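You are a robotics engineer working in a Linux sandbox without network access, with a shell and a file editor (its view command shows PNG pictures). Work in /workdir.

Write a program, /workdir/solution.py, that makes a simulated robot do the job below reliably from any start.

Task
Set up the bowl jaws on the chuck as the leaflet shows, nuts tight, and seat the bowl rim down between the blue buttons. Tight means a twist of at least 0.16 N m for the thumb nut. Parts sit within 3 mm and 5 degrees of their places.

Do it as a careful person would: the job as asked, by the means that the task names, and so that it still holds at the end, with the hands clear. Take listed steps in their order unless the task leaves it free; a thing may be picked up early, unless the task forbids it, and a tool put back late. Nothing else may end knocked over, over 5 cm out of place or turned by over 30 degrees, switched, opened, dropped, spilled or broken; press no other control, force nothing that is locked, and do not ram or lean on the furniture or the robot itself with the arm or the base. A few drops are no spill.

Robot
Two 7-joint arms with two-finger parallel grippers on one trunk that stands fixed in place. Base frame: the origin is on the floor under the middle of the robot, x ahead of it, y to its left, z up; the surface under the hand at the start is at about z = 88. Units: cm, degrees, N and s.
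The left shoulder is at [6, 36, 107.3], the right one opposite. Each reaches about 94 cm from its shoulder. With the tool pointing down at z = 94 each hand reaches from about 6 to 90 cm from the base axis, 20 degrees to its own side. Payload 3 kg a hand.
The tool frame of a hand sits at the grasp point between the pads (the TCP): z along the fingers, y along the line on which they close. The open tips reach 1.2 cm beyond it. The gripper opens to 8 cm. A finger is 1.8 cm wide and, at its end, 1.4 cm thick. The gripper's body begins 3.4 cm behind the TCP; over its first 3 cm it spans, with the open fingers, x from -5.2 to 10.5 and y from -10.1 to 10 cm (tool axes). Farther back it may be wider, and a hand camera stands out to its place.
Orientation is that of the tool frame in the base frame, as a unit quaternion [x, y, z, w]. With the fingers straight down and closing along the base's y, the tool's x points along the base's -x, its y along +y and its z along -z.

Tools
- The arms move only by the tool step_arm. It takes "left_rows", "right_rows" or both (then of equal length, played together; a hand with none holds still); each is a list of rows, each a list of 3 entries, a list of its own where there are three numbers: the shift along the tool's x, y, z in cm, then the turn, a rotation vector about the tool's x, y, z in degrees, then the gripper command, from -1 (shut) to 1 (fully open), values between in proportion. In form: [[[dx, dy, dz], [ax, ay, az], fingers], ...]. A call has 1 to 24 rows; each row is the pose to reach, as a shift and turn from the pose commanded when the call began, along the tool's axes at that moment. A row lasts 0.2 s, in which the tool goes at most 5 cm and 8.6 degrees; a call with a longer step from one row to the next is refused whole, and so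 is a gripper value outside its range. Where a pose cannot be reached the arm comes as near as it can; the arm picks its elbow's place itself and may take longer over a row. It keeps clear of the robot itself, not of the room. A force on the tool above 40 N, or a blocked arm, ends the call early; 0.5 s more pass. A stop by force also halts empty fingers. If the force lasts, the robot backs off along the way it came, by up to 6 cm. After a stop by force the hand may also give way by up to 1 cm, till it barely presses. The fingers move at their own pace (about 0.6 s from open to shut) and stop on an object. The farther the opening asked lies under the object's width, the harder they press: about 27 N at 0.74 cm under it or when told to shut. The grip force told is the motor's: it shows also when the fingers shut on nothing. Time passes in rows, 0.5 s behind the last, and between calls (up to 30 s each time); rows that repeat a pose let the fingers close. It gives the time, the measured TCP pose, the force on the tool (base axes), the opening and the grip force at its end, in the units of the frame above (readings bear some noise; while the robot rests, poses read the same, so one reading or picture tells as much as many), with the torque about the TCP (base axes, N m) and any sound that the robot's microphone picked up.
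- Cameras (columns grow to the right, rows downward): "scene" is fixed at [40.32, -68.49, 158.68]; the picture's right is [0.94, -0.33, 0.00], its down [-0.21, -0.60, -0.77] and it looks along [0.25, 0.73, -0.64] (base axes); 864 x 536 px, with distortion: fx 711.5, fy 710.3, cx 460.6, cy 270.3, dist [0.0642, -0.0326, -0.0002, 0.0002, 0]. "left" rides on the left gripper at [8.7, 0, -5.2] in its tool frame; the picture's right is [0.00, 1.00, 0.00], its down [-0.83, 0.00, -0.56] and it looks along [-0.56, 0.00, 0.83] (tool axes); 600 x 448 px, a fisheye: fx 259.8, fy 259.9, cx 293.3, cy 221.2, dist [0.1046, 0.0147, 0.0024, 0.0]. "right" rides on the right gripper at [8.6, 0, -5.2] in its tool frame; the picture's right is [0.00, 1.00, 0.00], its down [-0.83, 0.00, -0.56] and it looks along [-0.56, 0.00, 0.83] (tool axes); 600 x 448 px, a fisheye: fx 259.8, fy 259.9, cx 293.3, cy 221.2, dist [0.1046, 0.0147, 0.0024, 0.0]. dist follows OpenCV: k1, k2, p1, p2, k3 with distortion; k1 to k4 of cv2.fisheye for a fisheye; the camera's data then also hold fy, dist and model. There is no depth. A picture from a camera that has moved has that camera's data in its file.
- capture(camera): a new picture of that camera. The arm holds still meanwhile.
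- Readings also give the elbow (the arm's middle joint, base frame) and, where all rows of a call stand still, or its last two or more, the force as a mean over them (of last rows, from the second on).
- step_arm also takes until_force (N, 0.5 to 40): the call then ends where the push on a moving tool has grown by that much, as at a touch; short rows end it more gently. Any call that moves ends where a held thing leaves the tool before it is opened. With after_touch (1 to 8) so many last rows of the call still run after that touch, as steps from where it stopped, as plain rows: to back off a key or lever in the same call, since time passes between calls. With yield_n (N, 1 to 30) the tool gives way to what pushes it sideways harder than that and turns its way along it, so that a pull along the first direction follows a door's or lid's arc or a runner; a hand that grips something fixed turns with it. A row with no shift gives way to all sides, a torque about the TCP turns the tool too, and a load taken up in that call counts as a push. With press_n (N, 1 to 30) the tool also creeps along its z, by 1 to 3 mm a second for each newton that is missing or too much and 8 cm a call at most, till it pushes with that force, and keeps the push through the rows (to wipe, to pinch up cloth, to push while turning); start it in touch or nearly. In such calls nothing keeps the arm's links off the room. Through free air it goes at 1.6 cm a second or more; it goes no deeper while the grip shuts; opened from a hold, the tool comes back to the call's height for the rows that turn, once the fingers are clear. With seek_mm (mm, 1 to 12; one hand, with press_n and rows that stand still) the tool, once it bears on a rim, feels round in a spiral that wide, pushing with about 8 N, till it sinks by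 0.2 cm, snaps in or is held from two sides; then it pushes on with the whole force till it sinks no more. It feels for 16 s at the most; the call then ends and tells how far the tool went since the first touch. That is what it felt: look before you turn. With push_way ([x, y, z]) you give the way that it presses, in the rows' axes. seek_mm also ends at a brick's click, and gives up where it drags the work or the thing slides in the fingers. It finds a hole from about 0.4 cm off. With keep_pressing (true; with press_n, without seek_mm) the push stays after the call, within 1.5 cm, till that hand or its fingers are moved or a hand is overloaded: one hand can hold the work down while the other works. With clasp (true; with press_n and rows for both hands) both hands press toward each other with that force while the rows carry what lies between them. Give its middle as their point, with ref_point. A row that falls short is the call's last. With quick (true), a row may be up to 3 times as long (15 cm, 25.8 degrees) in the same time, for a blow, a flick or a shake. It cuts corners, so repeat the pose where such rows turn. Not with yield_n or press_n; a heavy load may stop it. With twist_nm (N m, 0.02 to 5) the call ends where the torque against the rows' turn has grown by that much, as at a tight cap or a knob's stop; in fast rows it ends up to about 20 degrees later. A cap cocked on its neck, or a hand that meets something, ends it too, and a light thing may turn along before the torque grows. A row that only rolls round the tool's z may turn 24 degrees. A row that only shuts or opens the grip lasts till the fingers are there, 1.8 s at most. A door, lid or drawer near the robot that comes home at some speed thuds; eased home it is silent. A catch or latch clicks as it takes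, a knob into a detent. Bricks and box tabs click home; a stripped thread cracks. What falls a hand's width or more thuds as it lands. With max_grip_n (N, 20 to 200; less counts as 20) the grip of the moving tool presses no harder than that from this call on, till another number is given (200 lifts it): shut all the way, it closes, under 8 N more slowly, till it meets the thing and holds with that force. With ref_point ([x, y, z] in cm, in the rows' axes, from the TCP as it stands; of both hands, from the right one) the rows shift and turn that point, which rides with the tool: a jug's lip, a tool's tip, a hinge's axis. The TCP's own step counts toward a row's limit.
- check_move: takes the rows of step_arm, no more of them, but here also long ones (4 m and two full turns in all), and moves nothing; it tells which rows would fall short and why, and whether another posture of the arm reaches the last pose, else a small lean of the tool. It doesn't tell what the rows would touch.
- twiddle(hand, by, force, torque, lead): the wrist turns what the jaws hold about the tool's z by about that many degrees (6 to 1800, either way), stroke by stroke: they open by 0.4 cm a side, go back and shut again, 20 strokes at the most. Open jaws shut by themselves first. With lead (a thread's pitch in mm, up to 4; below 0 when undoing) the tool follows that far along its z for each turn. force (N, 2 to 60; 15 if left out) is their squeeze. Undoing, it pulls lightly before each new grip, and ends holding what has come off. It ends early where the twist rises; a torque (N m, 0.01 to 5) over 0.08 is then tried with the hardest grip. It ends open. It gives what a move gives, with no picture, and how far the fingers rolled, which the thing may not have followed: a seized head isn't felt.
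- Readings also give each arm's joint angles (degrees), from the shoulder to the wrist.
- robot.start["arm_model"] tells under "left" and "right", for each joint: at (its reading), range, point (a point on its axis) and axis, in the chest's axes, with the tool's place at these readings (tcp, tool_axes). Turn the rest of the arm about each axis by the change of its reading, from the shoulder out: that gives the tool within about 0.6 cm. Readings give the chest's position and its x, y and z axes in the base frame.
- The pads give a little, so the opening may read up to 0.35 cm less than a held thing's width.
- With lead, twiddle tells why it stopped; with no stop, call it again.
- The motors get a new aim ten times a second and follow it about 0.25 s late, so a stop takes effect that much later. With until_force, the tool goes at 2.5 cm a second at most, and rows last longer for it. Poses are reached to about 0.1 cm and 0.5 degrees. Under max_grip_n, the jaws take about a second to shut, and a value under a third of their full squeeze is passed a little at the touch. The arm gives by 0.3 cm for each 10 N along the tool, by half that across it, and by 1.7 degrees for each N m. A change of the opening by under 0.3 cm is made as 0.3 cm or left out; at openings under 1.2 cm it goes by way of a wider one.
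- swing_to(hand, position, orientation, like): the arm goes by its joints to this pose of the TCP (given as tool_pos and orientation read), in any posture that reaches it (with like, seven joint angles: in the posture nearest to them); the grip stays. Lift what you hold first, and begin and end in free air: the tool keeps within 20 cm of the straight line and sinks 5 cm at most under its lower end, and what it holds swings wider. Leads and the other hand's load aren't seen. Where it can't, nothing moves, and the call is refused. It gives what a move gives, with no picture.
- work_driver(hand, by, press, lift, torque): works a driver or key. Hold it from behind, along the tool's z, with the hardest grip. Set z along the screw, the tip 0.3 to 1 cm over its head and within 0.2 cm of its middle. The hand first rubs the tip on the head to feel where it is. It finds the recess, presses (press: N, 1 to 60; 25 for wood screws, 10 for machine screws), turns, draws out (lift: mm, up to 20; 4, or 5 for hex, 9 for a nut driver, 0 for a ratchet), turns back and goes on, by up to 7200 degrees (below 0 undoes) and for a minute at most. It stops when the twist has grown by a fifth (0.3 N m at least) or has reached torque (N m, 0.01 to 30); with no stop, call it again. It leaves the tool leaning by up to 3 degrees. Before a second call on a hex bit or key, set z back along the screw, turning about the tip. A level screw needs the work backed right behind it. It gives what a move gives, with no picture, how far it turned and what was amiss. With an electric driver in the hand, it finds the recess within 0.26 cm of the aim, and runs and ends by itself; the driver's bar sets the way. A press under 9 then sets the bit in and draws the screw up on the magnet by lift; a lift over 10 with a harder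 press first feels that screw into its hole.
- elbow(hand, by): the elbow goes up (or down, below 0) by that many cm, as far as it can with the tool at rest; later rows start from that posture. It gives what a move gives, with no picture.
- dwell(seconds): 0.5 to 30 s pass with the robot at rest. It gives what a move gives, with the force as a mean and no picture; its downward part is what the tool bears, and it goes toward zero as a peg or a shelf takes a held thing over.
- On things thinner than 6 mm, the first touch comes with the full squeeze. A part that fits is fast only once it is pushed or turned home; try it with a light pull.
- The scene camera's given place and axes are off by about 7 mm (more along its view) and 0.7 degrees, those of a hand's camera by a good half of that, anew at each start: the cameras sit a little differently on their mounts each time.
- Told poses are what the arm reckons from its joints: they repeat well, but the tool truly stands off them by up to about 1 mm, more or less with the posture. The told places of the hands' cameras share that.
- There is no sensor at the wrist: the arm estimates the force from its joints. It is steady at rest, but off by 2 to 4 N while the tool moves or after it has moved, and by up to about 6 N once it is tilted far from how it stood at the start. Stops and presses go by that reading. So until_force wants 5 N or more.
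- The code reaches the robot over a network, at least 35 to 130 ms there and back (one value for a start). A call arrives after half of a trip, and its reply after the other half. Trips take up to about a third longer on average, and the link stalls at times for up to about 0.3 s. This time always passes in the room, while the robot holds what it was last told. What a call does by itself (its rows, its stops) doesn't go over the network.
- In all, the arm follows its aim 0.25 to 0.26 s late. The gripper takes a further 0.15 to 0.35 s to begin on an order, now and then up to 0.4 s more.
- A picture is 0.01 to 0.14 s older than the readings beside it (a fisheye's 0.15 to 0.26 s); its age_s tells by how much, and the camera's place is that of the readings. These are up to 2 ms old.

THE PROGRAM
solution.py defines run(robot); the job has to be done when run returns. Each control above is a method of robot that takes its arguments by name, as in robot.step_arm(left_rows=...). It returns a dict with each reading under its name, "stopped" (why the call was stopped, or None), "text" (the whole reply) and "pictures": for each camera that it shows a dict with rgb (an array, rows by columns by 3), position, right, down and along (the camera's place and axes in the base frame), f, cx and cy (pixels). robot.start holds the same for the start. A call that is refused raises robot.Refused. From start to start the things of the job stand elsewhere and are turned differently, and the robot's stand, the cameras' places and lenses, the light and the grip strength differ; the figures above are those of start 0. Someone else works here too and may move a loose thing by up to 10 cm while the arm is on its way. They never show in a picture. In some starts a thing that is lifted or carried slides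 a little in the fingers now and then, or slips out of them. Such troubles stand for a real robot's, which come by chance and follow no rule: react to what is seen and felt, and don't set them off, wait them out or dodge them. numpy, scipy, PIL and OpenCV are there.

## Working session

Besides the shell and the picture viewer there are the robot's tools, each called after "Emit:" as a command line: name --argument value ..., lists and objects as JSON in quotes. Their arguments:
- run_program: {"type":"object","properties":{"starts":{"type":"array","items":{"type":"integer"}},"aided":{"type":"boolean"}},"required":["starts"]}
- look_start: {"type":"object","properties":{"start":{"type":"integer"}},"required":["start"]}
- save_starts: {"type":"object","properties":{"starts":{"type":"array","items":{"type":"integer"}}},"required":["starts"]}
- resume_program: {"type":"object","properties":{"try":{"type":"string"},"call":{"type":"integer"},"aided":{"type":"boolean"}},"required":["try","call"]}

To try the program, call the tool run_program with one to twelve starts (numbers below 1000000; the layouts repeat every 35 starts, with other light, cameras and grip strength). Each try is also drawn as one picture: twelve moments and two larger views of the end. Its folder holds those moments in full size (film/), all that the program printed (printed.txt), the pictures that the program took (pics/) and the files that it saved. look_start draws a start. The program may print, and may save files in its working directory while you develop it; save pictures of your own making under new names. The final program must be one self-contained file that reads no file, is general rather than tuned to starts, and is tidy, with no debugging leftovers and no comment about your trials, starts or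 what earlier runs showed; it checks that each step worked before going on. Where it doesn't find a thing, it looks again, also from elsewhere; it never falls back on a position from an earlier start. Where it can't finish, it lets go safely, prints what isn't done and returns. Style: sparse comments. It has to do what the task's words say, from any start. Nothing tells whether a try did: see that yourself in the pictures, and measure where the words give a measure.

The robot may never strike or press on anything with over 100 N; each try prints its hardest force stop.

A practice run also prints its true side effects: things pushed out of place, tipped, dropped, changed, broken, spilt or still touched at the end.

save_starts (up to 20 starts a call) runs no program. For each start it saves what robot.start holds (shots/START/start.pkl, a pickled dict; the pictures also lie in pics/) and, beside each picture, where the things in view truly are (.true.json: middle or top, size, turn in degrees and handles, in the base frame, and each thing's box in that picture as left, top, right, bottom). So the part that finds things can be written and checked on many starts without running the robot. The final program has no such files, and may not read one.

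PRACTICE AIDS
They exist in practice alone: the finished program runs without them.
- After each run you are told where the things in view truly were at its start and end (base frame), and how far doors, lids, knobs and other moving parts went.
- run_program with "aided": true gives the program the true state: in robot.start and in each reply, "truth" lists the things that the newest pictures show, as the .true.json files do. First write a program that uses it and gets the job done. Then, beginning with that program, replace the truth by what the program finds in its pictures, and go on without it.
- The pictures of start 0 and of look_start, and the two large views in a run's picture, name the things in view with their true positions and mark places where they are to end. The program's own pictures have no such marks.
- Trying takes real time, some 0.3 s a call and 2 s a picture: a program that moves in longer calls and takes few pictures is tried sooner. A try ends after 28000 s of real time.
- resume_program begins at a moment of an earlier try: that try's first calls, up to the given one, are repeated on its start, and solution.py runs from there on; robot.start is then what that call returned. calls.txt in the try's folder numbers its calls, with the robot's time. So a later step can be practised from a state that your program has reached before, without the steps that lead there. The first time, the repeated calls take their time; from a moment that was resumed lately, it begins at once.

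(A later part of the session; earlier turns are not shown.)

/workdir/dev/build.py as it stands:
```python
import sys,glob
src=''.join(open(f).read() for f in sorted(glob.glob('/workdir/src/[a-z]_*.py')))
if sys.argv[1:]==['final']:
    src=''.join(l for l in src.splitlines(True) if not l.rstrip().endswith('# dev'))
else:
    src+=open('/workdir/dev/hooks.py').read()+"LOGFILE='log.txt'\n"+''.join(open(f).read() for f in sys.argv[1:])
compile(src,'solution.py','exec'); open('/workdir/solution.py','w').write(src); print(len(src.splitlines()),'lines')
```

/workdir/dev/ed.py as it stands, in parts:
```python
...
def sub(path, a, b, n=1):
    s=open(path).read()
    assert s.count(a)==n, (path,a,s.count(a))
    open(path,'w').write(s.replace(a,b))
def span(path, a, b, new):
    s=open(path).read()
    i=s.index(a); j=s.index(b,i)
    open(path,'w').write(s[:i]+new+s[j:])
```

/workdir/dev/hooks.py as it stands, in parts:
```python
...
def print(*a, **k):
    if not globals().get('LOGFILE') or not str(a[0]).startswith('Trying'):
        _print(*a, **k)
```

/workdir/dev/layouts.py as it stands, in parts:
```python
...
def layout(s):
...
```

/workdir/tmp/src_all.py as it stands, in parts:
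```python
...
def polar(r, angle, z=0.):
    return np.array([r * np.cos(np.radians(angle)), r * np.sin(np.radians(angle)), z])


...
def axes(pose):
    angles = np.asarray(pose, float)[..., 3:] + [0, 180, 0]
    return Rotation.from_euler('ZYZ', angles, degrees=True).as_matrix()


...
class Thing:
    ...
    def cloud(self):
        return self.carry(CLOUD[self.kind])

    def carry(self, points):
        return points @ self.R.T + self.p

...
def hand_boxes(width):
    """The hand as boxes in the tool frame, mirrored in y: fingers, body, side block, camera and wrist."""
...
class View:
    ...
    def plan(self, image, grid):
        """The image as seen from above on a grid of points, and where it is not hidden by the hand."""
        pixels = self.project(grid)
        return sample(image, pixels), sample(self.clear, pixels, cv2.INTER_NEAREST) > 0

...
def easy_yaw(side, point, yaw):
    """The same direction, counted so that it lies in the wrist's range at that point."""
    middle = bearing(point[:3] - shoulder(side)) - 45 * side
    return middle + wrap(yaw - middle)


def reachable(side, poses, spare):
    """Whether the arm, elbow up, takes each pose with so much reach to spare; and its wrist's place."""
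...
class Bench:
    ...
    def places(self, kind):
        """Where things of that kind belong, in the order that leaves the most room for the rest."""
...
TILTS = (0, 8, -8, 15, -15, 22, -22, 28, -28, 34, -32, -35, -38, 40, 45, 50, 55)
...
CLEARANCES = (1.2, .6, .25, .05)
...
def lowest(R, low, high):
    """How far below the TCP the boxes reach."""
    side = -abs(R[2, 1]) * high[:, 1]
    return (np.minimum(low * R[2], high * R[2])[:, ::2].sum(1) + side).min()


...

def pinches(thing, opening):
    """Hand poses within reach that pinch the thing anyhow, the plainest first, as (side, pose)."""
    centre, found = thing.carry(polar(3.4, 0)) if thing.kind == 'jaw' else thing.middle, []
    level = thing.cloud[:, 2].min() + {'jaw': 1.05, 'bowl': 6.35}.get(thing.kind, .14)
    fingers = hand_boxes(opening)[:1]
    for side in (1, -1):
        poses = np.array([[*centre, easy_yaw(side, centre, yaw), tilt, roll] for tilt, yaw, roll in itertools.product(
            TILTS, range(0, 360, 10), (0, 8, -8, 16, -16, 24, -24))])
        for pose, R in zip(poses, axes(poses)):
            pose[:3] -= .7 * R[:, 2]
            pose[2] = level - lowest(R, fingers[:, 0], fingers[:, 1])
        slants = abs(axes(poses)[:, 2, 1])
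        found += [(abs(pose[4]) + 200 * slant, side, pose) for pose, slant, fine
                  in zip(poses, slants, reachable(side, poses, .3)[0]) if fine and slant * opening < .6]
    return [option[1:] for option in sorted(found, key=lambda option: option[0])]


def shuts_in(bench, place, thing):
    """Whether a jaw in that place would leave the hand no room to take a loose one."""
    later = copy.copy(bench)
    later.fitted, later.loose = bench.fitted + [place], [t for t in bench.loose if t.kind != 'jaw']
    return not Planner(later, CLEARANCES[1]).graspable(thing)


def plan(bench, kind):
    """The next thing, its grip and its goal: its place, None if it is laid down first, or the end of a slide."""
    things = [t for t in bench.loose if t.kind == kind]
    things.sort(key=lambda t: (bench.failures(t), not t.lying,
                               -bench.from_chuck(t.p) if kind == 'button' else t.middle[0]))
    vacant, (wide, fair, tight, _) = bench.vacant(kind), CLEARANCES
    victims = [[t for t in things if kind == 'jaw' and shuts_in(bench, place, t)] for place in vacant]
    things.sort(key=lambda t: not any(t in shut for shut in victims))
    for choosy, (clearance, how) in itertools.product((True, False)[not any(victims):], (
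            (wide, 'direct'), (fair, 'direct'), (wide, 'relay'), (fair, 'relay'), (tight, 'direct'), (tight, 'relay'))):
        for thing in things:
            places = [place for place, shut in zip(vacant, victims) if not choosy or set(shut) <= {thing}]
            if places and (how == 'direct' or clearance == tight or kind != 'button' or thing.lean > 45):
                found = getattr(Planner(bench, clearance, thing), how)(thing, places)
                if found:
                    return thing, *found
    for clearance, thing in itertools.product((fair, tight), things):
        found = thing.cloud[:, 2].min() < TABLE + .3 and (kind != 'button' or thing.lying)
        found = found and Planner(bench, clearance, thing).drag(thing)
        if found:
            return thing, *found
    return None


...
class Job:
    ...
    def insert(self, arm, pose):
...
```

```bash
cd /workdir && cat dev/ed.py && cat dev/kit.py | head -30 && cat dev/all.sh && cat dev/sum.py
```

```text
A,B,C,D,E,F,G=['/workdir/src/%s.py'%n for n in 'a_shapes b_vision c_find d_arm e_bench f_plan g_job'.split()]
def sub(path, a, b, n=1):
    s=open(path).read()
    assert s.count(a)==n, (path,a,s.count(a))
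    open(path,'w').write(s.replace(a,b))
def span(path, a, b, new):
    s=open(path).read()
    i=s.index(a); j=s.index(b,i)
    open(path,'w').write(s[:i]+new+s[j:])
import sys,json,glob,pickle,os,time,re
import numpy as np, cv2
import __main__
def source():
    return ''.join(open(f).read() for f in sorted(glob.glob('/workdir/src/[a-z]_*.py')))
open('/workdir/tmp/src_all.py','w').write(source()); exec(compile(source(),'/workdir/tmp/src_all.py','exec'),globals()); exec(open('/workdir/dev/hooks.py').read(),globals())
MOUNT_R=np.array([[0,1,0],[-.8257,0,-.5641],[-.5641,0,.8257]]).T
def loadview(path,eye,width=8.):
    p=json.load(open(path[:-4]+'.json')); p['rgb']=cv2.imread(path)[:,:,::-1].copy()
    return mkview(p,eye,width)
def mkview(p,eye,width=8.):
    R=np.array([p[k] for k in ('right','down','along')]).T@MOUNT_R.T
    return View(p,eye,(np.array(p['position'])-R@[8.65,0,-5.2],R),width)
def save(n,im): cv2.imwrite(n,np.ascontiguousarray(im[:,:,::-1]))
def tile(ims,cols):
    h=max(i.shape[0] for i in ims); w=max(i.shape[1] for i in ims)
    ims=[cv2.copyMakeBorder(i,0,h-i.shape[0],0,w-i.shape[1],0) for i in ims]
    while len(ims)%cols: ims.append(ims[0]*0)
    return np.vstack([np.hstack(ims[i:i+cols]) for i in range(0,len(ims),cols)])
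def overlay(v,things,size=400,pad=12,text='',img=None):
    things=things if isinstance(things,list) else [things]
    P=[visible_edges(v,t)[0] for t in things]; P=np.vstack(P)
    if not len(P): P=things[0].cloud
    uv=v.project(P); rgb=v.picture['rgb'] if img is None else img
    lo=np.clip(uv.min(0)-pad,0,[590,440]).astype(int); hi=np.clip(uv.max(0)+pad,lo+5,[600,448]).astype(int)
    k=size/max(hi-lo); im=cv2.resize(rgb[lo[1]:hi[1],lo[0]:hi[0]],None,fx=k,fy=k,interpolation=cv2.INTER_CUBIC)
    for p in (uv-lo+.5)*k-.5: cv2.circle(im,tuple(np.round(p).astype(int).tolist()),1,(0,255,0),-1)
    cv2.putText(im,text,(3,14),0,.45,(255,255,0),1)
    return im
def show(t): return f'{t.kind} p={t.p.round(2)} yaw={t.yaw:.1f} lean={t.lean:.1f} s={t.score:.2f}'
cd /workdir; rm -f tmp/fail*
(python dev/layouts.py $(seq $((0+${1:-0})) 2 $((34+${1:-0}))) > tmp/l0.txt 2>&1 &  python dev/layouts.py $(seq $((1+${1:-0})) 2 $((34+${1:-0}))) > tmp/l1.txt 2>&1; wait); sort -n tmp/l0.txt tmp/l1.txt | cut -c1-200 > tmp/l.txt
import sys,re,glob
for d in sorted(sum([glob.glob(f'/workdir/runs/{a}*') for a in sys.argv[1:]],[])):
    out=[]; kind=''; n=0; nut=''
    for l in open(d+'/log.txt'):
        w=l.split()
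        if not w: continue
        if w[0]=='FETCH':
            kind=w[1]; n=0; to=l.split(' to ')[1]
            if 'None' in to: out.append(kind[:2]+'>')
            elif len(to.strip('[]\n ').split())==6: out.append(kind[:2]+'DRAG')
            if 'lean=0.0' not in l: out.append(kind[:2]+'L'+re.search(r'lean=(\d+)',l)[1])
        elif w[0]=='depth' and float(w[1])>.25: out.append(f'{kind[:2]}:d{w[1]}')
        elif w[:2]==['in','hand']:
            v=[float(x) for x in re.search(r'\[(.*)\]',l)[1].split()]; t=float(w[-3])
            if max(map(abs,v))>.22 or abs(t)>5: out.append(f'{kind[:2]}:hand({v[0]},{v[2]},{t};{w[-2]},{w[-1]})')
        elif w[0]=='stroke': nut=int(w[1])
        elif w[:2]==['sits','nut'] and nut!='': out.append(f'n{nut}'); nut=''
        elif w[0]=='MISHAP': out.append('['+re.sub(r'stopped in row \d+ \((.)\w+ hand\): the ',r'ST\1 ',' '.join(w[1:])).replace('is not where it was','moved').replace(' out of the fingers','')[:38]+']')
        if 'passed its limit' in l and w[0] in 'lr': out.append('F40@'+w[1])
    print(d.split('/')[-1],' '.join(out))
```

```bash
cd /workdir && cp -r src tmp/src_029 && python - <<'E'
import sys; sys.path.insert(0,'dev')
from ed import *
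span(F,"def pinches(","def shuts_in(",'''def pinches(thing, opening):
    """Hand poses within reach that pinch the thing anyhow, the plainest first, as (side, pose)."""
    centre, found = thing.carry(polar(3.4, 0)) if thing.kind == 'jaw' else thing.middle, []
    level = thing.cloud[:, 2].min() + {'jaw': 1.05, 'bowl': 6.35}.get(thing.kind, .14)
    fingers = hand_boxes(opening)[:1]
    for side, short in itertools.product((1, -1), (.7, 1.3)):
        poses = np.array([[*centre, easy_yaw(side, centre, yaw), tilt, roll] for tilt, yaw, roll in itertools.product(
            TILTS + (37,), range(0, 360, 10), (0, 8, -8, 16, -16, 24, -24))])
        for pose, R in zip(poses, axes(poses)):
            pose[:3] -= short * R[:, 2]
            pose[2] = level - lowest(R, fingers[:, 0], fingers[:, 1])
        slants = abs(axes(poses)[:, 2, 1])
        found += [(abs(pose[4]) + 200 * (slant + short), side, pose) for pose, slant, fine
                  in zip(poses, slants, reachable(side, poses, .3)[0]) if fine and slant * opening < .6]
    return [option[1:] for option in sorted(found, key=lambda option: option[0])]


''')
sub(F,"itertools.product((fair, tight), things):","itertools.product(CLEARANCES[1:], things):")
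E
cat > tmp/far2.py <<'E'
import sys,time; sys.path.insert(0,'dev')
from why import *
for x,y in ((94.3,-18.5),(94.8,-18.5),(95.2,-18.5),(95.6,-18.5),(96,-18.5),(94.8,-17.5),(94.8,-19.5)):
    B=layout(27); B.fitted=B.places('jaw'); B.fitted+=B.places('nut')[:3]
    B.loose=[t for t in B.loose if t.kind not in('jaw','nut')]
    t=Thing('nut',(x,y,88)); B.loose.append(t); t0=time.time()
    f=plan(B,'nut')
    print(x,y,f and (f[1].pose.round(1),f[1].width),round(time.time()-t0,1),flush=True)
E
timeout 500 python tmp/far2.py
```

```text
94.3 -18.5 (array([ 94. , -18.7,  90.1,  30. , -35. , -16. ]), None) 2.1
94.8 -18.5 (array([ 94.2, -18.9,  90.1,  30. , -35. , -16. ]), None) 1.9
95.2 -18.5 (array([ 94.5, -18.9,  90.1,  30. , -38. , -16. ]), None) 2.4
95.6 -18.5 None 2.0
96 -18.5 None 1.9
94.8 -17.5 (array([ 94.2, -17.9,  90.1,  30. , -35. , -16. ]), None) 2.7
94.8 -19.5 (array([  92.6,  -18.8,   89.7, -120. ,   50. ,    0. ]), 2.16) 1.0
```

```bash
cd /workdir && python dev/build.py && sed -i 's/itertools.product((1, -1), (.7, 1.3))/itertools.product((1, -1), (1.3,))/' solution.py && grep -c "(1.3,))" solution.py
```

```text
1507 lines
1
```

Emit:
run_program --starts '[132]'

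```text
start 132: the program ran to its end; ended at 1648 s after 771 calls; force stops 0; side effects: none; picture: runs/031_start132/film.png
truly, at the start (base frame, cm): flat jaw middle [61.0, 50.3, 89.0], turned -95.0 degrees; flat jaw middle [62.7, 30.8, 89.0], turned -100.0 degrees; flat jaw middle [83.0, 51.2, 89.0], turned -100.0 degrees; flat jaw middle [87.8, 35.3, 89.0], turned -95.0 degrees; jaw button middle [57.0, -2.1, 90.0], turned 176.0 degrees; jaw button middle [56.7, -6.9, 90.0], turned 176.0 degrees; jaw button middle [56.4, -11.7, 90.0], turned 176.0 degrees; jaw button middle [56.1, -16.5, 90.0], turned 176.0 degrees; jaw button middle [61.8, -2.4, 90.0], turned 176.0 degrees; jaw button middle [61.5, -7.2, 90.0], turned 176.0 degrees; jaw button middle [61.2, -12.0, 90.0], turned 176.0 degrees; jaw button middle [60.9, -16.8, 90.0], turned 176.0 degrees; upturned cherry bowl middle [73.4, -8.9, 91.6], turned 179.0 degrees; thumb nut middle [65.1, -26.0, 88.6], turned 157.0 degrees; thumb nut middle [71.3, -24.0, 88.6], turned 158.0 degrees; thumb nut middle [79.3, -25.5, 88.6], turned -24.0 degrees
truly, at the end (base frame, cm): flat jaw middle [76.9, 15.0, 97.9], turned 0.0 degrees; flat jaw middle [70.6, 21.3, 97.9], turned 90.0 degrees; flat jaw middle [70.5, 8.6, 97.9], turned -90.0 degrees; flat jaw middle [64.3, 14.9, 97.9], turned -180.0 degrees; jaw button middle [62.7, 11.6, 98.2], turned -102.0 degrees; jaw button middle [62.7, 18.2, 98.2], turned -157.0 degrees; jaw button middle [67.2, 22.9, 98.2], turned -152.0 degrees; jaw button middle [73.8, 23.0, 98.2], turned -125.0 degrees; jaw button middle [67.3, 7.0, 98.2], turned 121.0 degrees; jaw button middle [73.8, 7.0, 98.2], turned -172.0 degrees; jaw button middle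 [78.5, 11.7, 98.2], turned 175.0 degrees; jaw button middle [78.5, 18.3, 98.2], turned -108.0 degrees; upturned cherry bowl middle [70.5, 14.9, 101.3], turned -165.0 degrees
truly, parts that move: top far drawer unit drawer slides from 0 (shut) to 445 (open) mm: 0 at the start, 0 to 0 on the way, 0 at the end; second far drawer unit drawer slides from 0 (shut) to 445 (open) mm: 0 at the start, 0 to 0 on the way, 0 at the end
Jaws, nuts, buttons and bowl are in place.
```

```bash
cd /workdir && python dev/sum.py 031; grep -n "FETCH nut\|sits nut" runs/031_start132/log.txt | cut -c1-170
```

```text
031_start132 ja> ja:d3.58 n10 nu:hand(-0.01,0.39,-3.6;0.78,0.8) n10 nu> nu> nu:hand(0.03,0.09,-6.2;0.69,0.89) nu> n10 nuDRAG nu> nu:hand(0.05,0.11,-6.7;0.74,0.9) nu> n10
179:FETCH nut p=[ 64.94 -25.98  88.  ] yaw=0.0 lean=0.0 s=0.87 -1 [ 64.9 -26.   89.4  30.    0.    0. ] to [70.41 10.69 99.5 ]
294:  sits nut p=[70.44 10.7  98.89] yaw=0.0 lean=0.0 s=0.76 [ 0.02  0.   -0.01]
300:FETCH nut p=[ 71.18 -23.95  88.  ] yaw=0.0 lean=0.0 s=0.86 -1 [ 71.2 -24.   89.4  40.    0.    0. ] to [66.11 14.99 99.5 ]
415:  sits nut p=[66.14 15.03 98.86] yaw=0.0 lean=0.0 s=0.82 [ 0.03  0.03 -0.04]
421:FETCH nut p=[ 79.1 -25.4  88. ] yaw=0.0 lean=0.0 s=0.74 -1 [ 79.1 -25.4  89.7  30.  -28.    0. ] to None
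439:FETCH nut p=[ 79.1  -25.08  88.  ] yaw=0.0 lean=0.0 s=0.82 -1 [ 79.1 -25.1  89.7  30.  -28.    0. ] to None
463:FETCH nut p=[56.54  5.11 88.  ] yaw=-36.0 lean=0.0 s=0.00 1 [ 56.5   5.1  89.6  10.  -15.    0. ] to None
490:FETCH nut p=[60.34 37.06 88.  ] yaw=-90.2 lean=0.0 s=0.00 1 [60.3 37.1 89.4 20.   0.   0. ] to [74.71 14.99 99.5 ]
606:  sits nut p=[74.76 14.97 98.83] yaw=0.0 lean=0.0 s=0.86 [ 0.05 -0.03 -0.07]
614:FETCH nut p=[ 94.22 -18.53  88.  ] yaw=0.0 lean=0.0 s=0.85 -1 [ 93.6 -18.9  90.1  30.  -32.  -16. ] to [ 88.72 -19.84  90.17  30.   -32.   -16.  ]
631:FETCH nut p=[ 89.4  -19.49  88.  ] yaw=0.0 lean=0.0 s=0.89 -1 [ 89.4 -19.5  89.7  40.  -28.    0. ] to None
650:FETCH nut p=[56.44  5.11 88.  ] yaw=-46.2 lean=0.0 s=0.00 1 [56.4  5.1 89.5 30.  -8.   0. ] to None
672:FETCH nut p=[60.49 36.98 88.  ] yaw=-90.6 lean=0.0 s=0.00 1 [ 60.5  37.   89.4 -40.    0.    0. ] to [70.41 19.29 99.5 ]
787:  sits nut p=[70.45 19.3  98.89] yaw=0.0 lean=0.0 s=0.78 [ 0.04  0.01 -0.01]
796:  sits nut p=[70.46 10.72 98.82] yaw=0.0 lean=0.0 s=0.83 [ 0.05  0.03 -0.08]
797:  sits nut p=[66.15 15.02 98.8 ] yaw=0.0 lean=0.0 s=0.75 [ 0.04  0.03 -0.1 ]
798:  sits nut p=[74.76 15.02 98.79] yaw=0.0 lean=0.0 s=0.85 [ 0.05  0.03 -0.11]
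799:  sits nut p=[70.46 19.35 98.82] yaw=0.0 lean=0.0 s=0.80 [ 0.05  0.05 -0.08]
```

View /workdir/runs/031_start132/film.png

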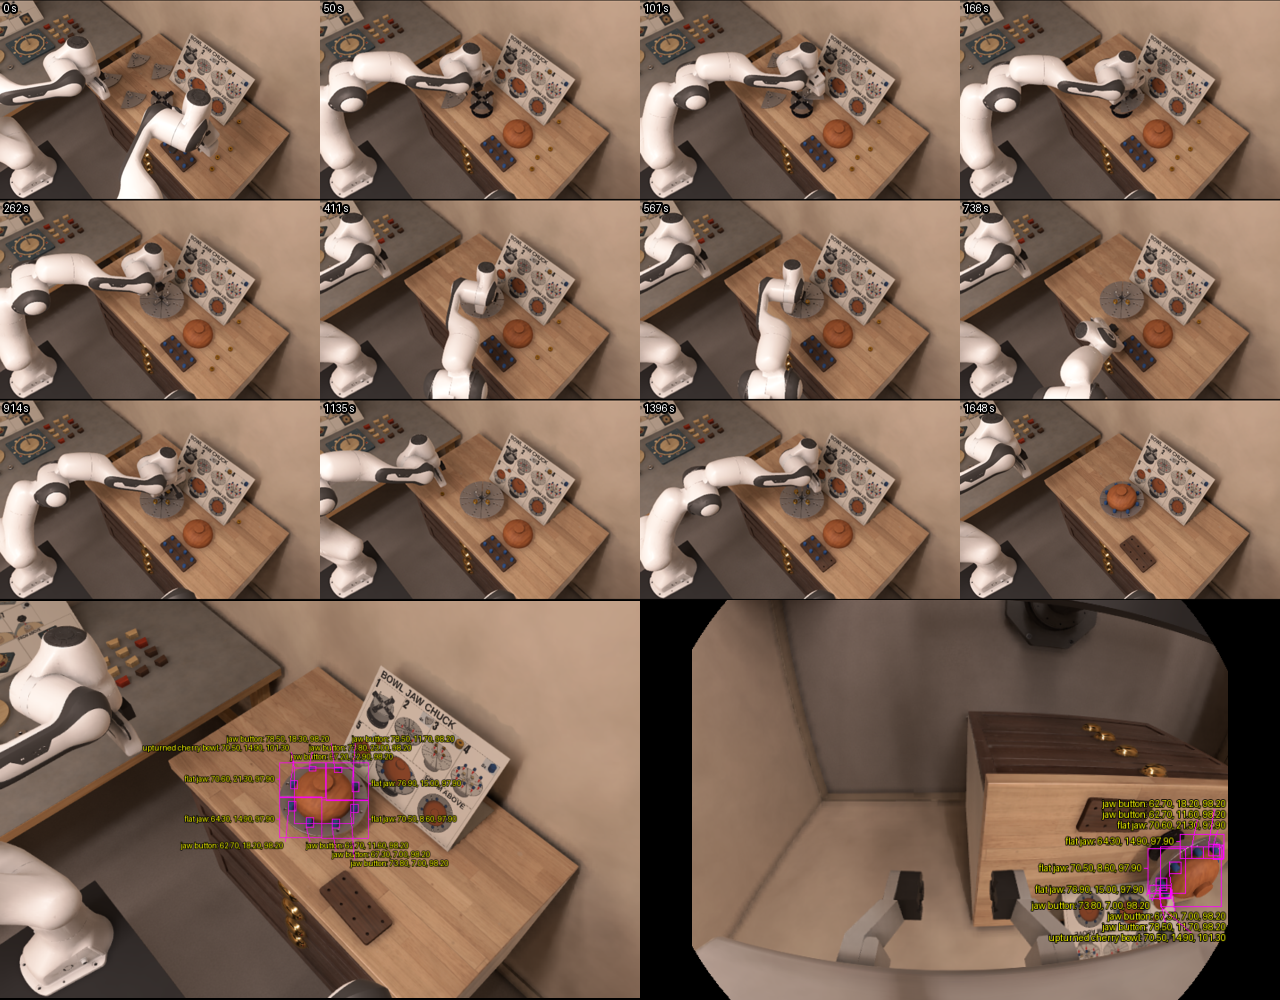

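```bash
cd /workdir && python dev/build.py final && cp solution.py tmp/final_032.py && md5sum solution.py && diff tmp/final_029.py solution.py; awk 'length>120' solution.py | wc -l; grep -n "LOG\|DUMP\|SHOW\|open(" solution.py | head
```

```text
1459 lines
6e04a865eee494f88f11a5d01734716b  solution.py
985c985
<     for side in (1, -1):
---
>     for side, short in itertools.product((1, -1), (.7, 1.3)):
987c987
<             TILTS, range(0, 360, 10), (0, 8, -8, 16, -16, 24, -24))])
---
>             TILTS + (37,), range(0, 360, 10), (0, 8, -8, 16, -16, 24, -24))])
989c989
<             pose[:3] -= .7 * R[:, 2]
---
>             pose[:3] -= short * R[:, 2]
992c992
<         found += [(abs(pose[4]) + 200 * slant, side, pose) for pose, slant, fine
---
>         found += [(abs(pose[4]) + 200 * (slant + short), side, pose) for pose, slant, fine
1020c1020
<     for clearance, thing in itertools.product((fair, tight), things):
---
>     for clearance, thing in itertools.product(CLEARANCES[1:], things):
0
```

Emit:
run_program --starts '[143,144,145,146,147,148,152,154,156,157,159,167]'

```text
start 143: the program ran to its end; ended at 1396 s after 686 calls; force stops 0; side effects: none; picture: runs/032_start143/film.png
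truly, at the start (base frame, cm): flat jaw middle [61.3, 46.4, 89.0], turned -80.0 degrees; flat jaw middle [58.1, 27.3, 89.0], turned -2.0 degrees; flat jaw middle [81.6, 45.3, 89.0], turned -95.0 degrees; flat jaw middle [88.9, 32.2, 89.0], turned -87.0 degrees; jaw button middle [56.4, 0.3, 90.0], turned 176.0 degrees; jaw button middle [56.0, -4.5, 90.0], turned 176.0 degrees; jaw button middle [55.7, -9.2, 90.0], turned 176.0 degrees; jaw button middle [55.4, -14.0, 90.0], turned 176.0 degrees; jaw button middle [61.1, 0.0, 90.0], turned 176.0 degrees; jaw button middle [60.8, -4.8, 90.0], turned 176.0 degrees; jaw button middle [60.5, -9.6, 90.0], turned 176.0 degrees; jaw button middle [60.1, -14.4, 90.0], turned 176.0 degrees; upturned cherry bowl middle [75.9, -8.8, 91.6], turned -174.0 degrees; thumb nut middle [63.3, -27.1, 88.6], turned -172.0 degrees; thumb nut middle [64.6, -22.2, 88.6], turned 163.0 degrees; thumb nut middle [74.2, -24.5, 88.6], turned 154.0 degrees
truly, at the end (base frame, cm): flat jaw middle [70.6, 16.3, 97.9], turned 91.0 degrees; flat jaw middle [76.9, 10.0, 97.9], turned 0.0 degrees; flat jaw middle [70.6, 3.6, 97.9], turned -90.0 degrees; flat jaw middle [64.3, 10.0, 97.9], turned -180.0 degrees; jaw button middle [62.7, 6.7, 98.2], turned 104.0 degrees; jaw button middle [62.7, 13.3, 98.2], turned 130.0 degrees; jaw button middle [67.2, 17.9, 98.2], turned -155.0 degrees; jaw button middle [67.3, 2.0, 98.2], turned -143.0 degrees; jaw button middle [73.9, 2.0, 98.2], turned -174.0 degrees; jaw button middle [78.6, 6.7, 98.2], turned -140.0 degrees; upturned cherry bowl middle [70.7, 10.0, 101.3], turned -163.0 degrees
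Trying again: a nut is not where it was.
Trying again: a bowl slipped out of the fingers.
Jaws, nuts, buttons and bowl are in place.

start 144: the program ran to its end; ended at 1402 s after 656 calls; force stops 0; side effects: none; picture: runs/032_start144/film.png
truly, at the start (base frame, cm): flat jaw middle [61.8, 42.7, 89.0], turned -91.0 degrees; flat jaw middle [61.2, 27.1, 89.0], turned -91.0 degrees; flat jaw middle [87.7, 41.2, 89.0], turned -100.0 degrees; flat jaw middle [79.3, 26.8, 89.0], turned -84.0 degrees; jaw button middle [57.0, -15.6, 90.0], turned -180.0 degrees; jaw button middle [57.0, -20.4, 90.0], turned -180.0 degrees; jaw button middle [57.1, -25.2, 90.0], turned -180.0 degrees; jaw button middle [57.1, -30.0, 90.0], turned -180.0 degrees; jaw button middle [61.8, -15.5, 90.0], turned -180.0 degrees; jaw button middle [61.8, -20.3, 90.0], turned -180.0 degrees; jaw button middle [61.9, -25.1, 90.0], turned -180.0 degrees; jaw button middle [61.9, -29.9, 90.0], turned -180.0 degrees; upturned cherry bowl middle [75.7, -15.0, 91.6], turned 18.0 degrees; thumb nut middle [68.4, -30.0, 88.6], turned 175.0 degrees; thumb nut middle [76.7, -37.6, 88.6], turned 156.0 degrees; thumb nut middle [72.8, -29.6, 88.6], turned -165.0 degrees
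truly, at the end (base frame, cm): flat jaw middle [70.6, 11.3, 97.9], turned 89.0 degrees; flat jaw middle [76.9, 5.0, 97.9], turned -1.0 degrees; flat jaw middle [64.3, 5.0, 97.9], turned 180.0 degrees; flat jaw middle [70.6, -1.3, 97.9], turned -90.0 degrees; jaw button middle [62.6, 1.7, 98.2], turned 175.0 degrees; jaw button middle [62.7, 8.3, 98.2], turned -149.0 degrees; jaw button middle [67.3, 13.0, 98.2], turned -144.0 degrees; jaw button middle [67.3, -3.0, 98.2], turned -176.0 degrees; jaw button middle [73.9, -2.9, 98.2], turned -64.0 degrees; jaw button middle [78.6, 1.7, 98.2], turned -169.0 degrees; upturned cherry bowl middle [70.6, 5.0, 101.3], turned 25.0 degrees; button board middle [59.7, -22.6, 88.7], turned -89.0 degrees
Trying again: a jaw slipped out of the fingers.
Jaws, nuts, buttons and bowl are in place.

start 145: the program ran to its end; ended at 1385 s after 675 calls; force stops 0; side effects: none; picture: runs/032_start145/film.png
truly, at the start (base frame, cm): flat jaw middle [60.8, 40.1, 89.0], turned -91.0 degrees; flat jaw middle [62.7, 20.2, 89.0], turned -91.0 degrees; flat jaw middle [85.9, 41.7, 89.0], turned -84.0 degrees; flat jaw middle [87.5, 27.7, 89.0], turned 96.0 degrees; jaw button middle [56.7, -5.6, 90.0], turned 172.0 degrees; jaw button middle [56.0, -10.4, 90.0], turned 172.0 degrees; jaw button middle [55.4, -15.1, 90.0], turned 172.0 degrees; jaw button middle [54.7, -19.9, 90.0], turned 172.0 degrees; jaw button middle [61.5, -6.3, 90.0], turned 172.0 degrees; jaw button middle [60.8, -11.1, 90.0], turned 172.0 degrees; jaw button middle [60.1, -15.8, 90.0], turned 172.0 degrees; jaw button middle [59.4, -20.6, 90.0], turned 172.0 degrees; upturned cherry bowl middle [75.9, -13.6, 91.6], turned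 173.0 degrees; thumb nut middle [78.8, -25.8, 88.6], turned -180.0 degrees; thumb nut middle [60.2, -28.5, 88.6], turned -3.0 degrees; thumb nut middle [64.9, -29.0, 88.6], turned -165.0 degrees
truly, at the end (base frame, cm): flat jaw middle [76.9, 5.0, 97.9], turned 1.0 degrees; flat jaw middle [70.6, 11.2, 97.9], turned 90.0 degrees; flat jaw middle [70.6, -1.4, 97.9], turned -89.0 degrees; flat jaw middle [64.3, 5.0, 97.9], turned 180.0 degrees; jaw button middle [62.7, 1.6, 98.2], turned 176.0 degrees; jaw button middle [62.7, 8.2, 98.2], turned -154.0 degrees; jaw button middle [67.3, 12.9, 98.2], turned -154.0 degrees; jaw button middle [73.9, 12.8, 98.2], turned -122.0 degrees; jaw button middle [67.4, -3.1, 98.2], turned -166.0 degrees; jaw button middle [74.0, -3.0, 98.2], turned -157.0 degrees; jaw button middle [78.6, 1.7, 98.2], turned -159.0 degrees; jaw button middle [78.5, 8.3, 98.2], turned -139.0 degrees; upturned cherry bowl middle [70.7, 4.9, 101.3], turned -180.0 degrees
Trying again: a nut slipped out of the fingers.
Jaws, nuts, buttons and bowl are in place.

start 146: the program ran to its end; ended at 1413 s after 677 calls; force stops 3, the hardest at 50 N; side effects: none; picture: runs/032_start146/film.png
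truly, at the start (base frame, cm): flat jaw middle [67.1, 41.3, 89.0], turned -68.0 degrees; flat jaw middle [67.3, 24.7, 89.0], turned -104.0 degrees; flat jaw middle [87.1, 40.0, 89.0], turned -94.0 degrees; flat jaw middle [91.2, 26.6, 89.0], turned -96.0 degrees; jaw button middle [64.0, -10.2, 90.0], turned -176.0 degrees; jaw button middle [64.4, -14.9, 90.0], turned -176.0 degrees; jaw button middle [64.7, -19.7, 90.0], turned -176.0 degrees; jaw button middle [65.1, -24.5, 90.0], turned -176.0 degrees; jaw button middle [68.8, -9.8, 90.0], turned -176.0 degrees; jaw button middle [69.2, -14.6, 90.0], turned -176.0 degrees; jaw button middle [69.5, -19.4, 90.0], turned -176.0 degrees; jaw button middle [69.9, -24.2, 90.0], turned -176.0 degrees; upturned cherry bowl middle [82.3, -15.0, 91.6], turned 174.0 degrees; thumb nut middle [66.0, -30.1, 88.6], turned 146.0 degrees; thumb nut middle [78.0, -36.2, 88.6], turned -123.0 degrees; thumb nut middle [84.2, -32.6, 88.6], turned -170.0 degrees
truly, at the end (base frame, cm): flat jaw middle [81.9, 4.9, 97.9], turned 0.0 degrees; flat jaw middle [75.6, 11.2, 97.9], turned 91.0 degrees; flat jaw middle [75.6, -1.4, 97.9], turned -89.0 degrees; flat jaw middle [69.3, 4.9, 97.9], turned -180.0 degrees; jaw button middle [67.7, 1.6, 98.2], turned -169.0 degrees; jaw button middle [67.6, 8.2, 98.2], turned -144.0 degrees; jaw button middle [72.2, 12.8, 98.2], turned -149.0 degrees; jaw button middle [78.8, 13.0, 98.2], turned -152.0 degrees; jaw button middle [72.3, -3.1, 98.2], turned -165.0 degrees; jaw button middle [78.9, -3.0, 98.2], turned -56.0 degrees; jaw button middle [83.6, 1.6, 98.2], turned -129.0 degrees; jaw button middle [83.6, 8.2, 98.2], turned 179.0 degrees; upturned cherry bowl middle [75.5, 4.9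, 101.3], turned 179.0 degrees
Trying again: stopped in row 4 (left hand): the force on the tool passed its limit at 40 N (the readings are f
Trying again: the arm fell short.
Trying again: a nut slipped out of the fingers.
Trying again: stopped in row 11 (left hand): the force on the tool passed its limit at 50 N (the readings are 
Jaws, nuts, buttons and bowl are in place.

start 147: the program ran to its end; ended at 1307 s after 640 calls; force stops 0; side effects: none; picture: runs/032_start147/film.png
truly, at the start (base frame, cm): flat jaw middle [62.7, 42.4, 89.0], turned -87.0 degrees; flat jaw middle [62.5, 23.0, 89.0], turned -57.0 degrees; flat jaw middle [81.8, 40.3, 89.0], turned -92.0 degrees; flat jaw middle [85.2, 25.2, 89.0], turned -88.0 degrees; jaw button middle [57.7, -8.1, 90.0], turned -173.0 degrees; jaw button middle [58.3, -12.8, 90.0], turned -173.0 degrees; jaw button middle [58.9, -17.6, 90.0], turned -173.0 degrees; jaw button middle [59.5, -22.3, 90.0], turned -173.0 degrees; jaw button middle [62.5, -7.5, 90.0], turned -173.0 degrees; jaw button middle [63.1, -12.2, 90.0], turned -173.0 degrees; jaw button middle [63.7, -17.0, 90.0], turned -173.0 degrees; jaw button middle [64.3, -21.7, 90.0], turned -173.0 degrees; upturned cherry bowl middle [76.0, -17.4, 91.6], turned 179.0 degrees; thumb nut middle [70.0, -35.8, 88.6], turned -145.0 degrees; thumb nut middle [64.0, -32.0, 88.6], turned 148.0 degrees; thumb nut middle [90.9, -29.1, 88.6], turned -177.0 degrees
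truly, at the end (base frame, cm): flat jaw middle [70.6, 11.2, 97.9], turned 90.0 degrees; flat jaw middle [76.9, 5.0, 97.9], turned -1.0 degrees; flat jaw middle [70.6, -1.4, 97.9], turned -90.0 degrees; flat jaw middle [64.3, 4.9, 97.9], turned -179.0 degrees; jaw button middle [62.7, 1.6, 98.2], turned -175.0 degrees; jaw button middle [62.7, 8.2, 98.2], turned -134.0 degrees; jaw button middle [67.3, 12.9, 98.2], turned -138.0 degrees; jaw button middle [67.3, -3.1, 98.2], turned -171.0 degrees; jaw button middle [73.9, -3.0, 98.2], turned -142.0 degrees; jaw button middle [78.5, 1.6, 98.2], turned -153.0 degrees; jaw button middle [78.6, 8.2, 98.2], turned -164.0 degrees; upturned cherry bowl middle [70.7, 4.9, 101.3], turned 176.0 degrees
Jaws, nuts, buttons and bowl are in place.

start 148: the program ran to its end; ended at 1338 s after 643 calls; force stops 0; side effects: none; picture: runs/032_start148/film.png
truly, at the start (base frame, cm): flat jaw middle [60.5, 45.7, 89.0], turned -93.0 degrees; flat jaw middle [63.6, 31.0, 89.0], turned -77.0 degrees; flat jaw middle [85.1, 46.6, 89.0], turned -179.0 degrees; flat jaw middle [83.4, 30.9, 89.0], turned -93.0 degrees; jaw button middle [55.1, 4.4, 90.0], turned 178.0 degrees; jaw button middle [55.0, -0.4, 90.0], turned 178.0 degrees; jaw button middle [54.8, -5.2, 90.0], turned 178.0 degrees; jaw button middle [54.6, -10.0, 90.0], turned 178.0 degrees; jaw button middle [59.9, 4.2, 90.0], turned 178.0 degrees; jaw button middle [59.8, -0.6, 90.0], turned 178.0 degrees; jaw button middle [59.6, -5.4, 90.0], turned 178.0 degrees; jaw button middle [59.4, -10.2, 90.0], turned 178.0 degrees; upturned cherry bowl middle [72.7, -10.8, 91.6], turned 168.0 degrees; thumb nut middle [56.5, -20.3, 88.6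], turned -176.0 degrees; thumb nut middle [72.4, -23.4, 88.6], turned -121.0 degrees; thumb nut middle [78.1, -25.2, 88.6], turned -162.0 degrees
truly, at the end (base frame, cm): flat jaw middle [76.9, 10.0, 97.9], turned 0.0 degrees; flat jaw middle [70.6, 16.3, 97.9], turned 91.0 degrees; flat jaw middle [64.3, 10.0, 97.9], turned 180.0 degrees; flat jaw middle [70.6, 3.7, 97.9], turned -90.0 degrees; jaw button middle [62.7, 13.3, 98.2], turned 140.0 degrees; jaw button middle [73.8, 2.1, 98.2], turned 126.0 degrees; jaw button middle [78.6, 6.8, 98.2], turned 131.0 degrees; jaw button middle [62.7, 6.7, 98.2], turned -90.0 degrees; jaw button middle [67.3, 2.0, 98.2], turned -96.0 degrees; jaw button middle [67.3, 17.9, 98.2], turned 116.0 degrees; upturned cherry bowl middle [70.6, 9.9, 101.3], turned 178.0 degrees
truly, parts that move: top far drawer unit drawer slides from 0 (shut) to 445 (open) mm: 0 at the start, 0 to 0 on the way, 0 at the end
Jaws, nuts, buttons and bowl are in place.

start 152: the program ran to its end; ended at 1303 s after 626 calls; force stops 0; side effects: none; picture: runs/032_start152/film.png
truly, at the start (base frame, cm): flat jaw middle [64.3, 39.0, 89.0], turned -92.0 degrees; flat jaw middle [62.9, 21.5, 89.0], turned -102.0 degrees; flat jaw middle [83.9, 42.7, 89.0], turned -91.0 degrees; flat jaw middle [83.8, 29.4, 89.0], turned -91.0 degrees; jaw button middle [54.9, -10.8, 90.0], turned -177.0 degrees; jaw button middle [55.2, -15.5, 90.0], turned -177.0 degrees; jaw button middle [55.5, -20.3, 90.0], turned -177.0 degrees; jaw button middle [55.7, -25.1, 90.0], turned -177.0 degrees; jaw button middle [59.7, -10.5, 90.0], turned -177.0 degrees; jaw button middle [60.0, -15.3, 90.0], turned -177.0 degrees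; jaw button middle [60.3, -20.1, 90.0], turned -177.0 degrees; jaw button middle [60.5, -24.8, 90.0], turned -177.0 degrees; upturned cherry bowl middle [76.8, -18.3, 91.6], turned -177.0 degrees; thumb nut middle [61.1, -35.2, 88.6], turned -161.0 degrees; thumb nut middle [73.4, -36.1, 88.6], turned 163.0 degrees; thumb nut middle [81.7, -35.4, 88.6], turned -157.0 degrees
truly, at the end (base frame, cm): flat jaw middle [70.7, 11.3, 97.9], turned 90.0 degrees; flat jaw middle [76.9, 5.0, 97.9], turned 0.0 degrees; flat jaw middle [64.3, 5.1, 97.9], turned 180.0 degrees; flat jaw middle [70.6, -1.3, 97.9], turned -90.0 degrees; jaw button middle [62.6, 1.8, 98.2], turned -102.0 degrees; jaw button middle [62.7, 8.3, 98.2], turned -146.0 degrees; jaw button middle [67.4, 13.0, 98.2], turned -141.0 degrees; jaw button middle [67.3, -2.9, 98.2], turned 178.0 degrees; jaw button middle [73.9, -3.0, 98.2], turned -91.0 degrees; jaw button middle [78.5, 1.7, 98.2], turned -145.0 degrees; upturned cherry bowl middle [70.7, 5.0, 101.3], turned -70.0 degrees
Jaws, nuts, buttons and bowl are in place.

start 154: the program ran to its end; ended at 1704 s after 783 calls; force stops 0; side effects: none; picture: runs/032_start154/film.png
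truly, at the start (base frame, cm): flat jaw middle [63.1, 41.9, 89.0], turned -96.0 degrees; flat jaw middle [62.2, 26.3, 89.0], turned -115.0 degrees; flat jaw middle [90.6, 41.7, 89.0], turned -91.0 degrees; flat jaw middle [82.8, 25.9, 89.0], turned -95.0 degrees; jaw button middle [60.0, -6.7, 90.0], turned 171.0 degrees; jaw button middle [59.3, -11.5, 90.0], turned 171.0 degrees; jaw button middle [58.5, -16.2, 90.0], turned 171.0 degrees; jaw button middle [57.8, -20.9, 90.0], turned 171.0 degrees; jaw button middle [64.7, -7.4, 90.0], turned 171.0 degrees; jaw button middle [64.0, -12.2, 90.0], turned 171.0 degrees; jaw button middle [63.3, -16.9, 90.0], turned 171.0 degrees; jaw button middle [62.6, -21.7, 90.0], turned 171.0 degrees; upturned cherry bowl middle [77.1, -19.0, 91.6], turned 180.0 degrees; thumb nut middle [67.1, -35.6, 88.6], turned -40.0 degrees; thumb nut middle [60.7, -34.4, 88.6], turned -149.0 degrees; thumb nut middle [66.9, -30.3, 88.6], turned 162.0 degrees
truly, at the end (base frame, cm): flat jaw middle [70.6, 11.3, 97.9], turned 90.0 degrees; flat jaw middle [76.9, 5.0, 97.9], turned -1.0 degrees; flat jaw middle [64.3, 5.0, 97.9], turned 180.0 degrees; flat jaw middle [70.6, -1.4, 97.9], turned -90.0 degrees; jaw button middle [62.7, 1.7, 98.2], turned -149.0 degrees; jaw button middle [62.7, 8.2, 98.2], turned -146.0 degrees; jaw button middle [67.3, 13.0, 98.2], turned -160.0 degrees; jaw button middle [67.3, -3.0, 98.2], turned -156.0 degrees; jaw button middle [74.0, -3.0, 98.2], turned -172.0 degrees; jaw button middle [78.6, 1.7, 98.2], turned -169.0 degrees; upturned cherry bowl middle [70.7, 5.0, 101.3], turned -72.0 degrees
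Trying again: a nut slipped out of the fingers.
Trying again: a nut slipped out of the fingers.
Trying again: a nut came off at a light pull and was turned over.
Trying again: a nut slipped out of the fingers.
Trying again: a nut came off at a light pull and was turned over.
Jaws, nuts, buttons and bowl are in place.

start 156: the program ran to its end; ended at 1774 s after 828 calls; force stops 0; side effects: none; picture: runs/032_start156/film.png
truly, at the start (base frame, cm): flat jaw middle [63.3, 36.4, 89.0], turned -85.0 degrees; flat jaw middle [62.8, 13.7, 89.0], turned -78.0 degrees; flat jaw middle [84.4, 36.8, 89.0], turned -90.0 degrees; flat jaw middle [87.9, 19.2, 89.0], turned -104.0 degrees; jaw button middle [56.0, -13.5, 90.0], turned -166.0 degrees; jaw button middle [57.2, -18.2, 90.0], turned -166.0 degrees; jaw button middle [58.4, -22.8, 90.0], turned -166.0 degrees; jaw button middle [59.6, -27.5, 90.0], turned -166.0 degrees; jaw button middle [60.7, -12.3, 90.0], turned -166.0 degrees; jaw button middle [61.9, -17.0, 90.0], turned -166.0 degrees; jaw button middle [63.1, -21.6, 90.0], turned -166.0 degrees; jaw button middle [64.3, -26.3, 90.0], turned -166.0 degrees; upturned cherry bowl middle [77.0, -21.1, 91.6], turned 179.0 degrees; thumb nut middle [56.6, -33.5, 88.6], turned -167.0 degrees; thumb nut middle [57.8, -39.2, 88.6], turned 10.0 degrees; thumb nut middle [77.7, -36.9, 88.6], turned -154.0 degrees
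truly, at the end (base frame, cm): flat jaw middle [70.5, 6.3, 97.9], turned 90.0 degrees; flat jaw middle [76.9, 0.0, 97.9], turned 0.0 degrees; flat jaw middle [70.6, -6.3, 97.9], turned -90.0 degrees; flat jaw middle [64.3, 0.0, 97.9], turned 180.0 degrees; jaw button middle [73.9, -8.0, 98.2], turned -139.0 degrees; jaw button middle [62.7, 3.4, 98.2], turned -125.0 degrees; jaw button middle [67.3, 7.9, 98.2], turned -135.0 degrees; jaw button middle [67.3, -8.0, 98.2], turned -123.0 degrees; jaw button middle [62.6, -3.2, 98.2], turned -161.0 degrees; jaw button middle [78.6, -3.2, 98.2], turned -51.0 degrees; upturned cherry bowl middle [70.6, 0.1, 101.3], turned -167.0 degrees
Trying again: a nut slipped out of the fingers.
Trying again: a nut is not where it was.
Trying again: a nut came off at a light pull and was turned over.
Trying again: a nut slipped out of the fingers.
Jaws, nuts, buttons and bowl are in place.

start 157: the program ran to its end; ended at 1414 s after 683 calls; force stops 0; side effects: none; picture: runs/032_start157/film.png
truly, at the start (base frame, cm): flat jaw middle [63.3, 38.7, 89.0], turned -92.0 degrees; flat jaw middle [64.2, 23.8, 89.0], turned -91.0 degrees; flat jaw middle [88.0, 40.6, 89.0], turned -99.0 degrees; flat jaw middle [90.4, 24.9, 89.0], turned -91.0 degrees; jaw button middle [55.4, -7.4, 90.0], turned -172.0 degrees; jaw button middle [56.1, -12.1, 90.0], turned -172.0 degrees; jaw button middle [56.7, -16.9, 90.0], turned -172.0 degrees; jaw button middle [57.4, -21.6, 90.0], turned -172.0 degrees; jaw button middle [60.2, -6.7, 90.0], turned -172.0 degrees; jaw button middle [60.8, -11.5, 90.0], turned -172.0 degrees; jaw button middle [61.5, -16.2, 90.0], turned -172.0 degrees; jaw button middle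 [62.1, -21.0, 90.0], turned -172.0 degrees; upturned cherry bowl middle [74.9, -16.5, 91.6], turned 177.0 degrees; thumb nut middle [63.1, -33.6, 88.6], turned -162.0 degrees; thumb nut middle [61.4, -28.4, 88.6], turned 8.0 degrees; thumb nut middle [74.7, -32.7, 88.6], turned 165.0 degrees
truly, at the end (base frame, cm): flat jaw middle [76.9, 4.9, 97.9], turned -1.0 degrees; flat jaw middle [70.7, 11.3, 97.9], turned 89.0 degrees; flat jaw middle [70.6, -1.4, 97.9], turned -90.0 degrees; flat jaw middle [64.3, 4.9, 97.9], turned -180.0 degrees; jaw button middle [73.9, -3.0, 98.2], turned -151.0 degrees; jaw button middle [62.6, 8.2, 98.2], turned -133.0 degrees; jaw button middle [67.4, 12.9, 98.2], turned -137.0 degrees; jaw button middle [74.0, 12.9, 98.2], turned -121.0 degrees; jaw button middle [67.3, -3.0, 98.2], turned -104.0 degrees; jaw button middle [62.7, 1.6, 98.2], turned -164.0 degrees; jaw button middle [78.5, 1.6, 98.2], turned 63.0 degrees; jaw button middle [78.6, 8.2, 98.2], turned 177.0 degrees; upturned cherry bowl middle [70.6, 4.9, 101.3], turned -176.0 degrees
Trying again: no free way for the arm.
Trying again: a nut slipped out of the fingers.
Jaws, nuts, buttons and bowl are in place.

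start 159: the program ran to its end; ended at 1279 s after 601 calls; force stops 0; side effects: none; picture: runs/032_start159/film.png
truly, at the start (base frame, cm): flat jaw middle [61.1, 40.5, 89.0], turned -92.0 degrees; flat jaw middle [62.3, 24.4, 89.0], turned 119.0 degrees; flat jaw middle [93.2, 39.3, 89.0], turned -90.0 degrees; flat jaw middle [82.6, 25.6, 89.0], turned -96.0 degrees; jaw button middle [59.9, -5.1, 90.0], turned 167.0 degrees; jaw button middle [58.9, -9.8, 90.0], turned 167.0 degrees; jaw button middle [57.8, -14.4, 90.0], turned 167.0 degrees; jaw button middle [56.8, -19.1, 90.0], turned 167.0 degrees; jaw button middle [64.6, -6.1, 90.0], turned 167.0 degrees; jaw button middle [63.5, -10.8, 90.0], turned 167.0 degrees; jaw button middle [62.5, -15.5, 90.0], turned 167.0 degrees; jaw button middle [61.4, -20.2, 90.0], turned 167.0 degrees; upturned cherry bowl middle [77.1, -19.0, 91.6], turned -180.0 degrees; thumb nut middle [55.2, -26.3, 88.6], turned -174.0 degrees; thumb nut middle [62.3, -30.1, 88.6], turned 152.0 degrees; thumb nut middle [66.7, -35.1, 88.6], turned -145.0 degrees
truly, at the end (base frame, cm): flat jaw middle [76.9, 5.0, 97.9], turned 0.0 degrees; flat jaw middle [70.6, 11.3, 97.9], turned 89.0 degrees; flat jaw middle [64.3, 5.0, 97.9], turned 179.0 degrees; flat jaw middle [70.6, -1.3, 97.9], turned -89.0 degrees; jaw button middle [62.6, 1.8, 98.2], turned -172.0 degrees; jaw button middle [62.7, 8.3, 98.2], turned -158.0 degrees; jaw button middle [67.4, 13.0, 98.2], turned -158.0 degrees; jaw button middle [74.0, 12.9, 98.2], turned -172.0 degrees; jaw button middle [67.4, -3.0, 98.2], turned -165.0 degrees; jaw button middle [73.9, -2.9, 98.2], turned -178.0 degrees; jaw button middle [78.5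, 1.7, 98.2], turned 53.0 degrees; jaw button middle [78.5, 8.3, 98.2], turned -153.0 degrees; upturned cherry bowl middle [70.5, 5.1, 101.3], turned -72.0 degrees
Jaws, nuts, buttons and bowl are in place.

start 167: the program ran to its end; ended at 1438 s after 686 calls; force stops 0; side effects: none; picture: runs/032_start167/film.png
truly, at the start (base frame, cm): flat jaw middle [61.0, 50.3, 89.0], turned -95.0 degrees; flat jaw middle [62.7, 30.8, 89.0], turned -100.0 degrees; flat jaw middle [83.0, 51.2, 89.0], turned -100.0 degrees; flat jaw middle [87.8, 35.3, 89.0], turned -95.0 degrees; jaw button middle [57.0, -2.1, 90.0], turned 176.0 degrees; jaw button middle [56.7, -6.9, 90.0], turned 176.0 degrees; jaw button middle [56.4, -11.7, 90.0], turned 176.0 degrees; jaw button middle [56.1, -16.5, 90.0], turned 176.0 degrees; jaw button middle [61.8, -2.4, 90.0], turned 176.0 degrees; jaw button middle [61.5, -7.2, 90.0], turned 176.0 degrees; jaw button middle [61.2, -12.0, 90.0], turned 176.0 degrees; jaw button middle [60.9, -16.8, 90.0], turned 176.0 degrees; upturned cherry bowl middle [73.4, -8.9, 91.6], turned 179.0 degrees; thumb nut middle [65.1, -26.0, 88.6], turned 157.0 degrees; thumb nut middle [71.3, -24.0, 88.6], turned 158.0 degrees; thumb nut middle [79.3, -25.5, 88.6], turned -24.0 degrees
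truly, at the end (base frame, cm): flat jaw middle [76.9, 15.0, 97.9], turned 1.0 degrees; flat jaw middle [70.6, 21.3, 97.9], turned 90.0 degrees; flat jaw middle [70.6, 8.6, 97.9], turned -90.0 degrees; flat jaw middle [64.3, 15.0, 97.9], turned 180.0 degrees; jaw button middle [62.7, 11.8, 98.2], turned -101.0 degrees; jaw button middle [62.7, 18.3, 98.2], turned -155.0 degrees; jaw button middle [67.3, 22.9, 98.2], turned -150.0 degrees; jaw button middle [73.9, 23.0, 98.2], turned -123.0 degrees; jaw button middle [67.3, 7.0, 98.2], turned 121.0 degrees; jaw button middle [73.9, 7.0, 98.2], turned -171.0 degrees; jaw button middle [78.6, 11.8, 98.2], turned 174.0 degrees; jaw button middle [78.6, 18.3, 98.2], turned -107.0 degrees; upturned cherry bowl middle [70.8, 15.0, 101.3], turned -165.0 degrees
Trying again: a jaw is not where it was.
Jaws, nuts, buttons and bowl are in place.
```

```bash
cd /workdir/runs/032_start146 && ls | head; ls pics | wc -l; wc -l calls.txt; head -3 calls.txt | cut -c1-250; grep -n -i "limit\|short\|blocked" calls.txt | cut -c1-300 | head; cat printed.txt | cut -c1-200
```

```text
calls.txt
film
film.png
pics
printed.txt
solution.py
170
677 calls.txt
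1 3.5 s step_arm
2 4.7 s swing_to
3 7.3 s step_arm
Trying again: stopped in row 4 (left hand): the force on the tool passed its limit at 40 N (the readings are f
Trying again: the arm fell short.
Trying again: a nut slipped out of the fingers.
Trying again: stopped in row 11 (left hand): the force on the tool passed its limit at 50 N (the readings are 
Jaws, nuts, buttons and bowl are in place.
```

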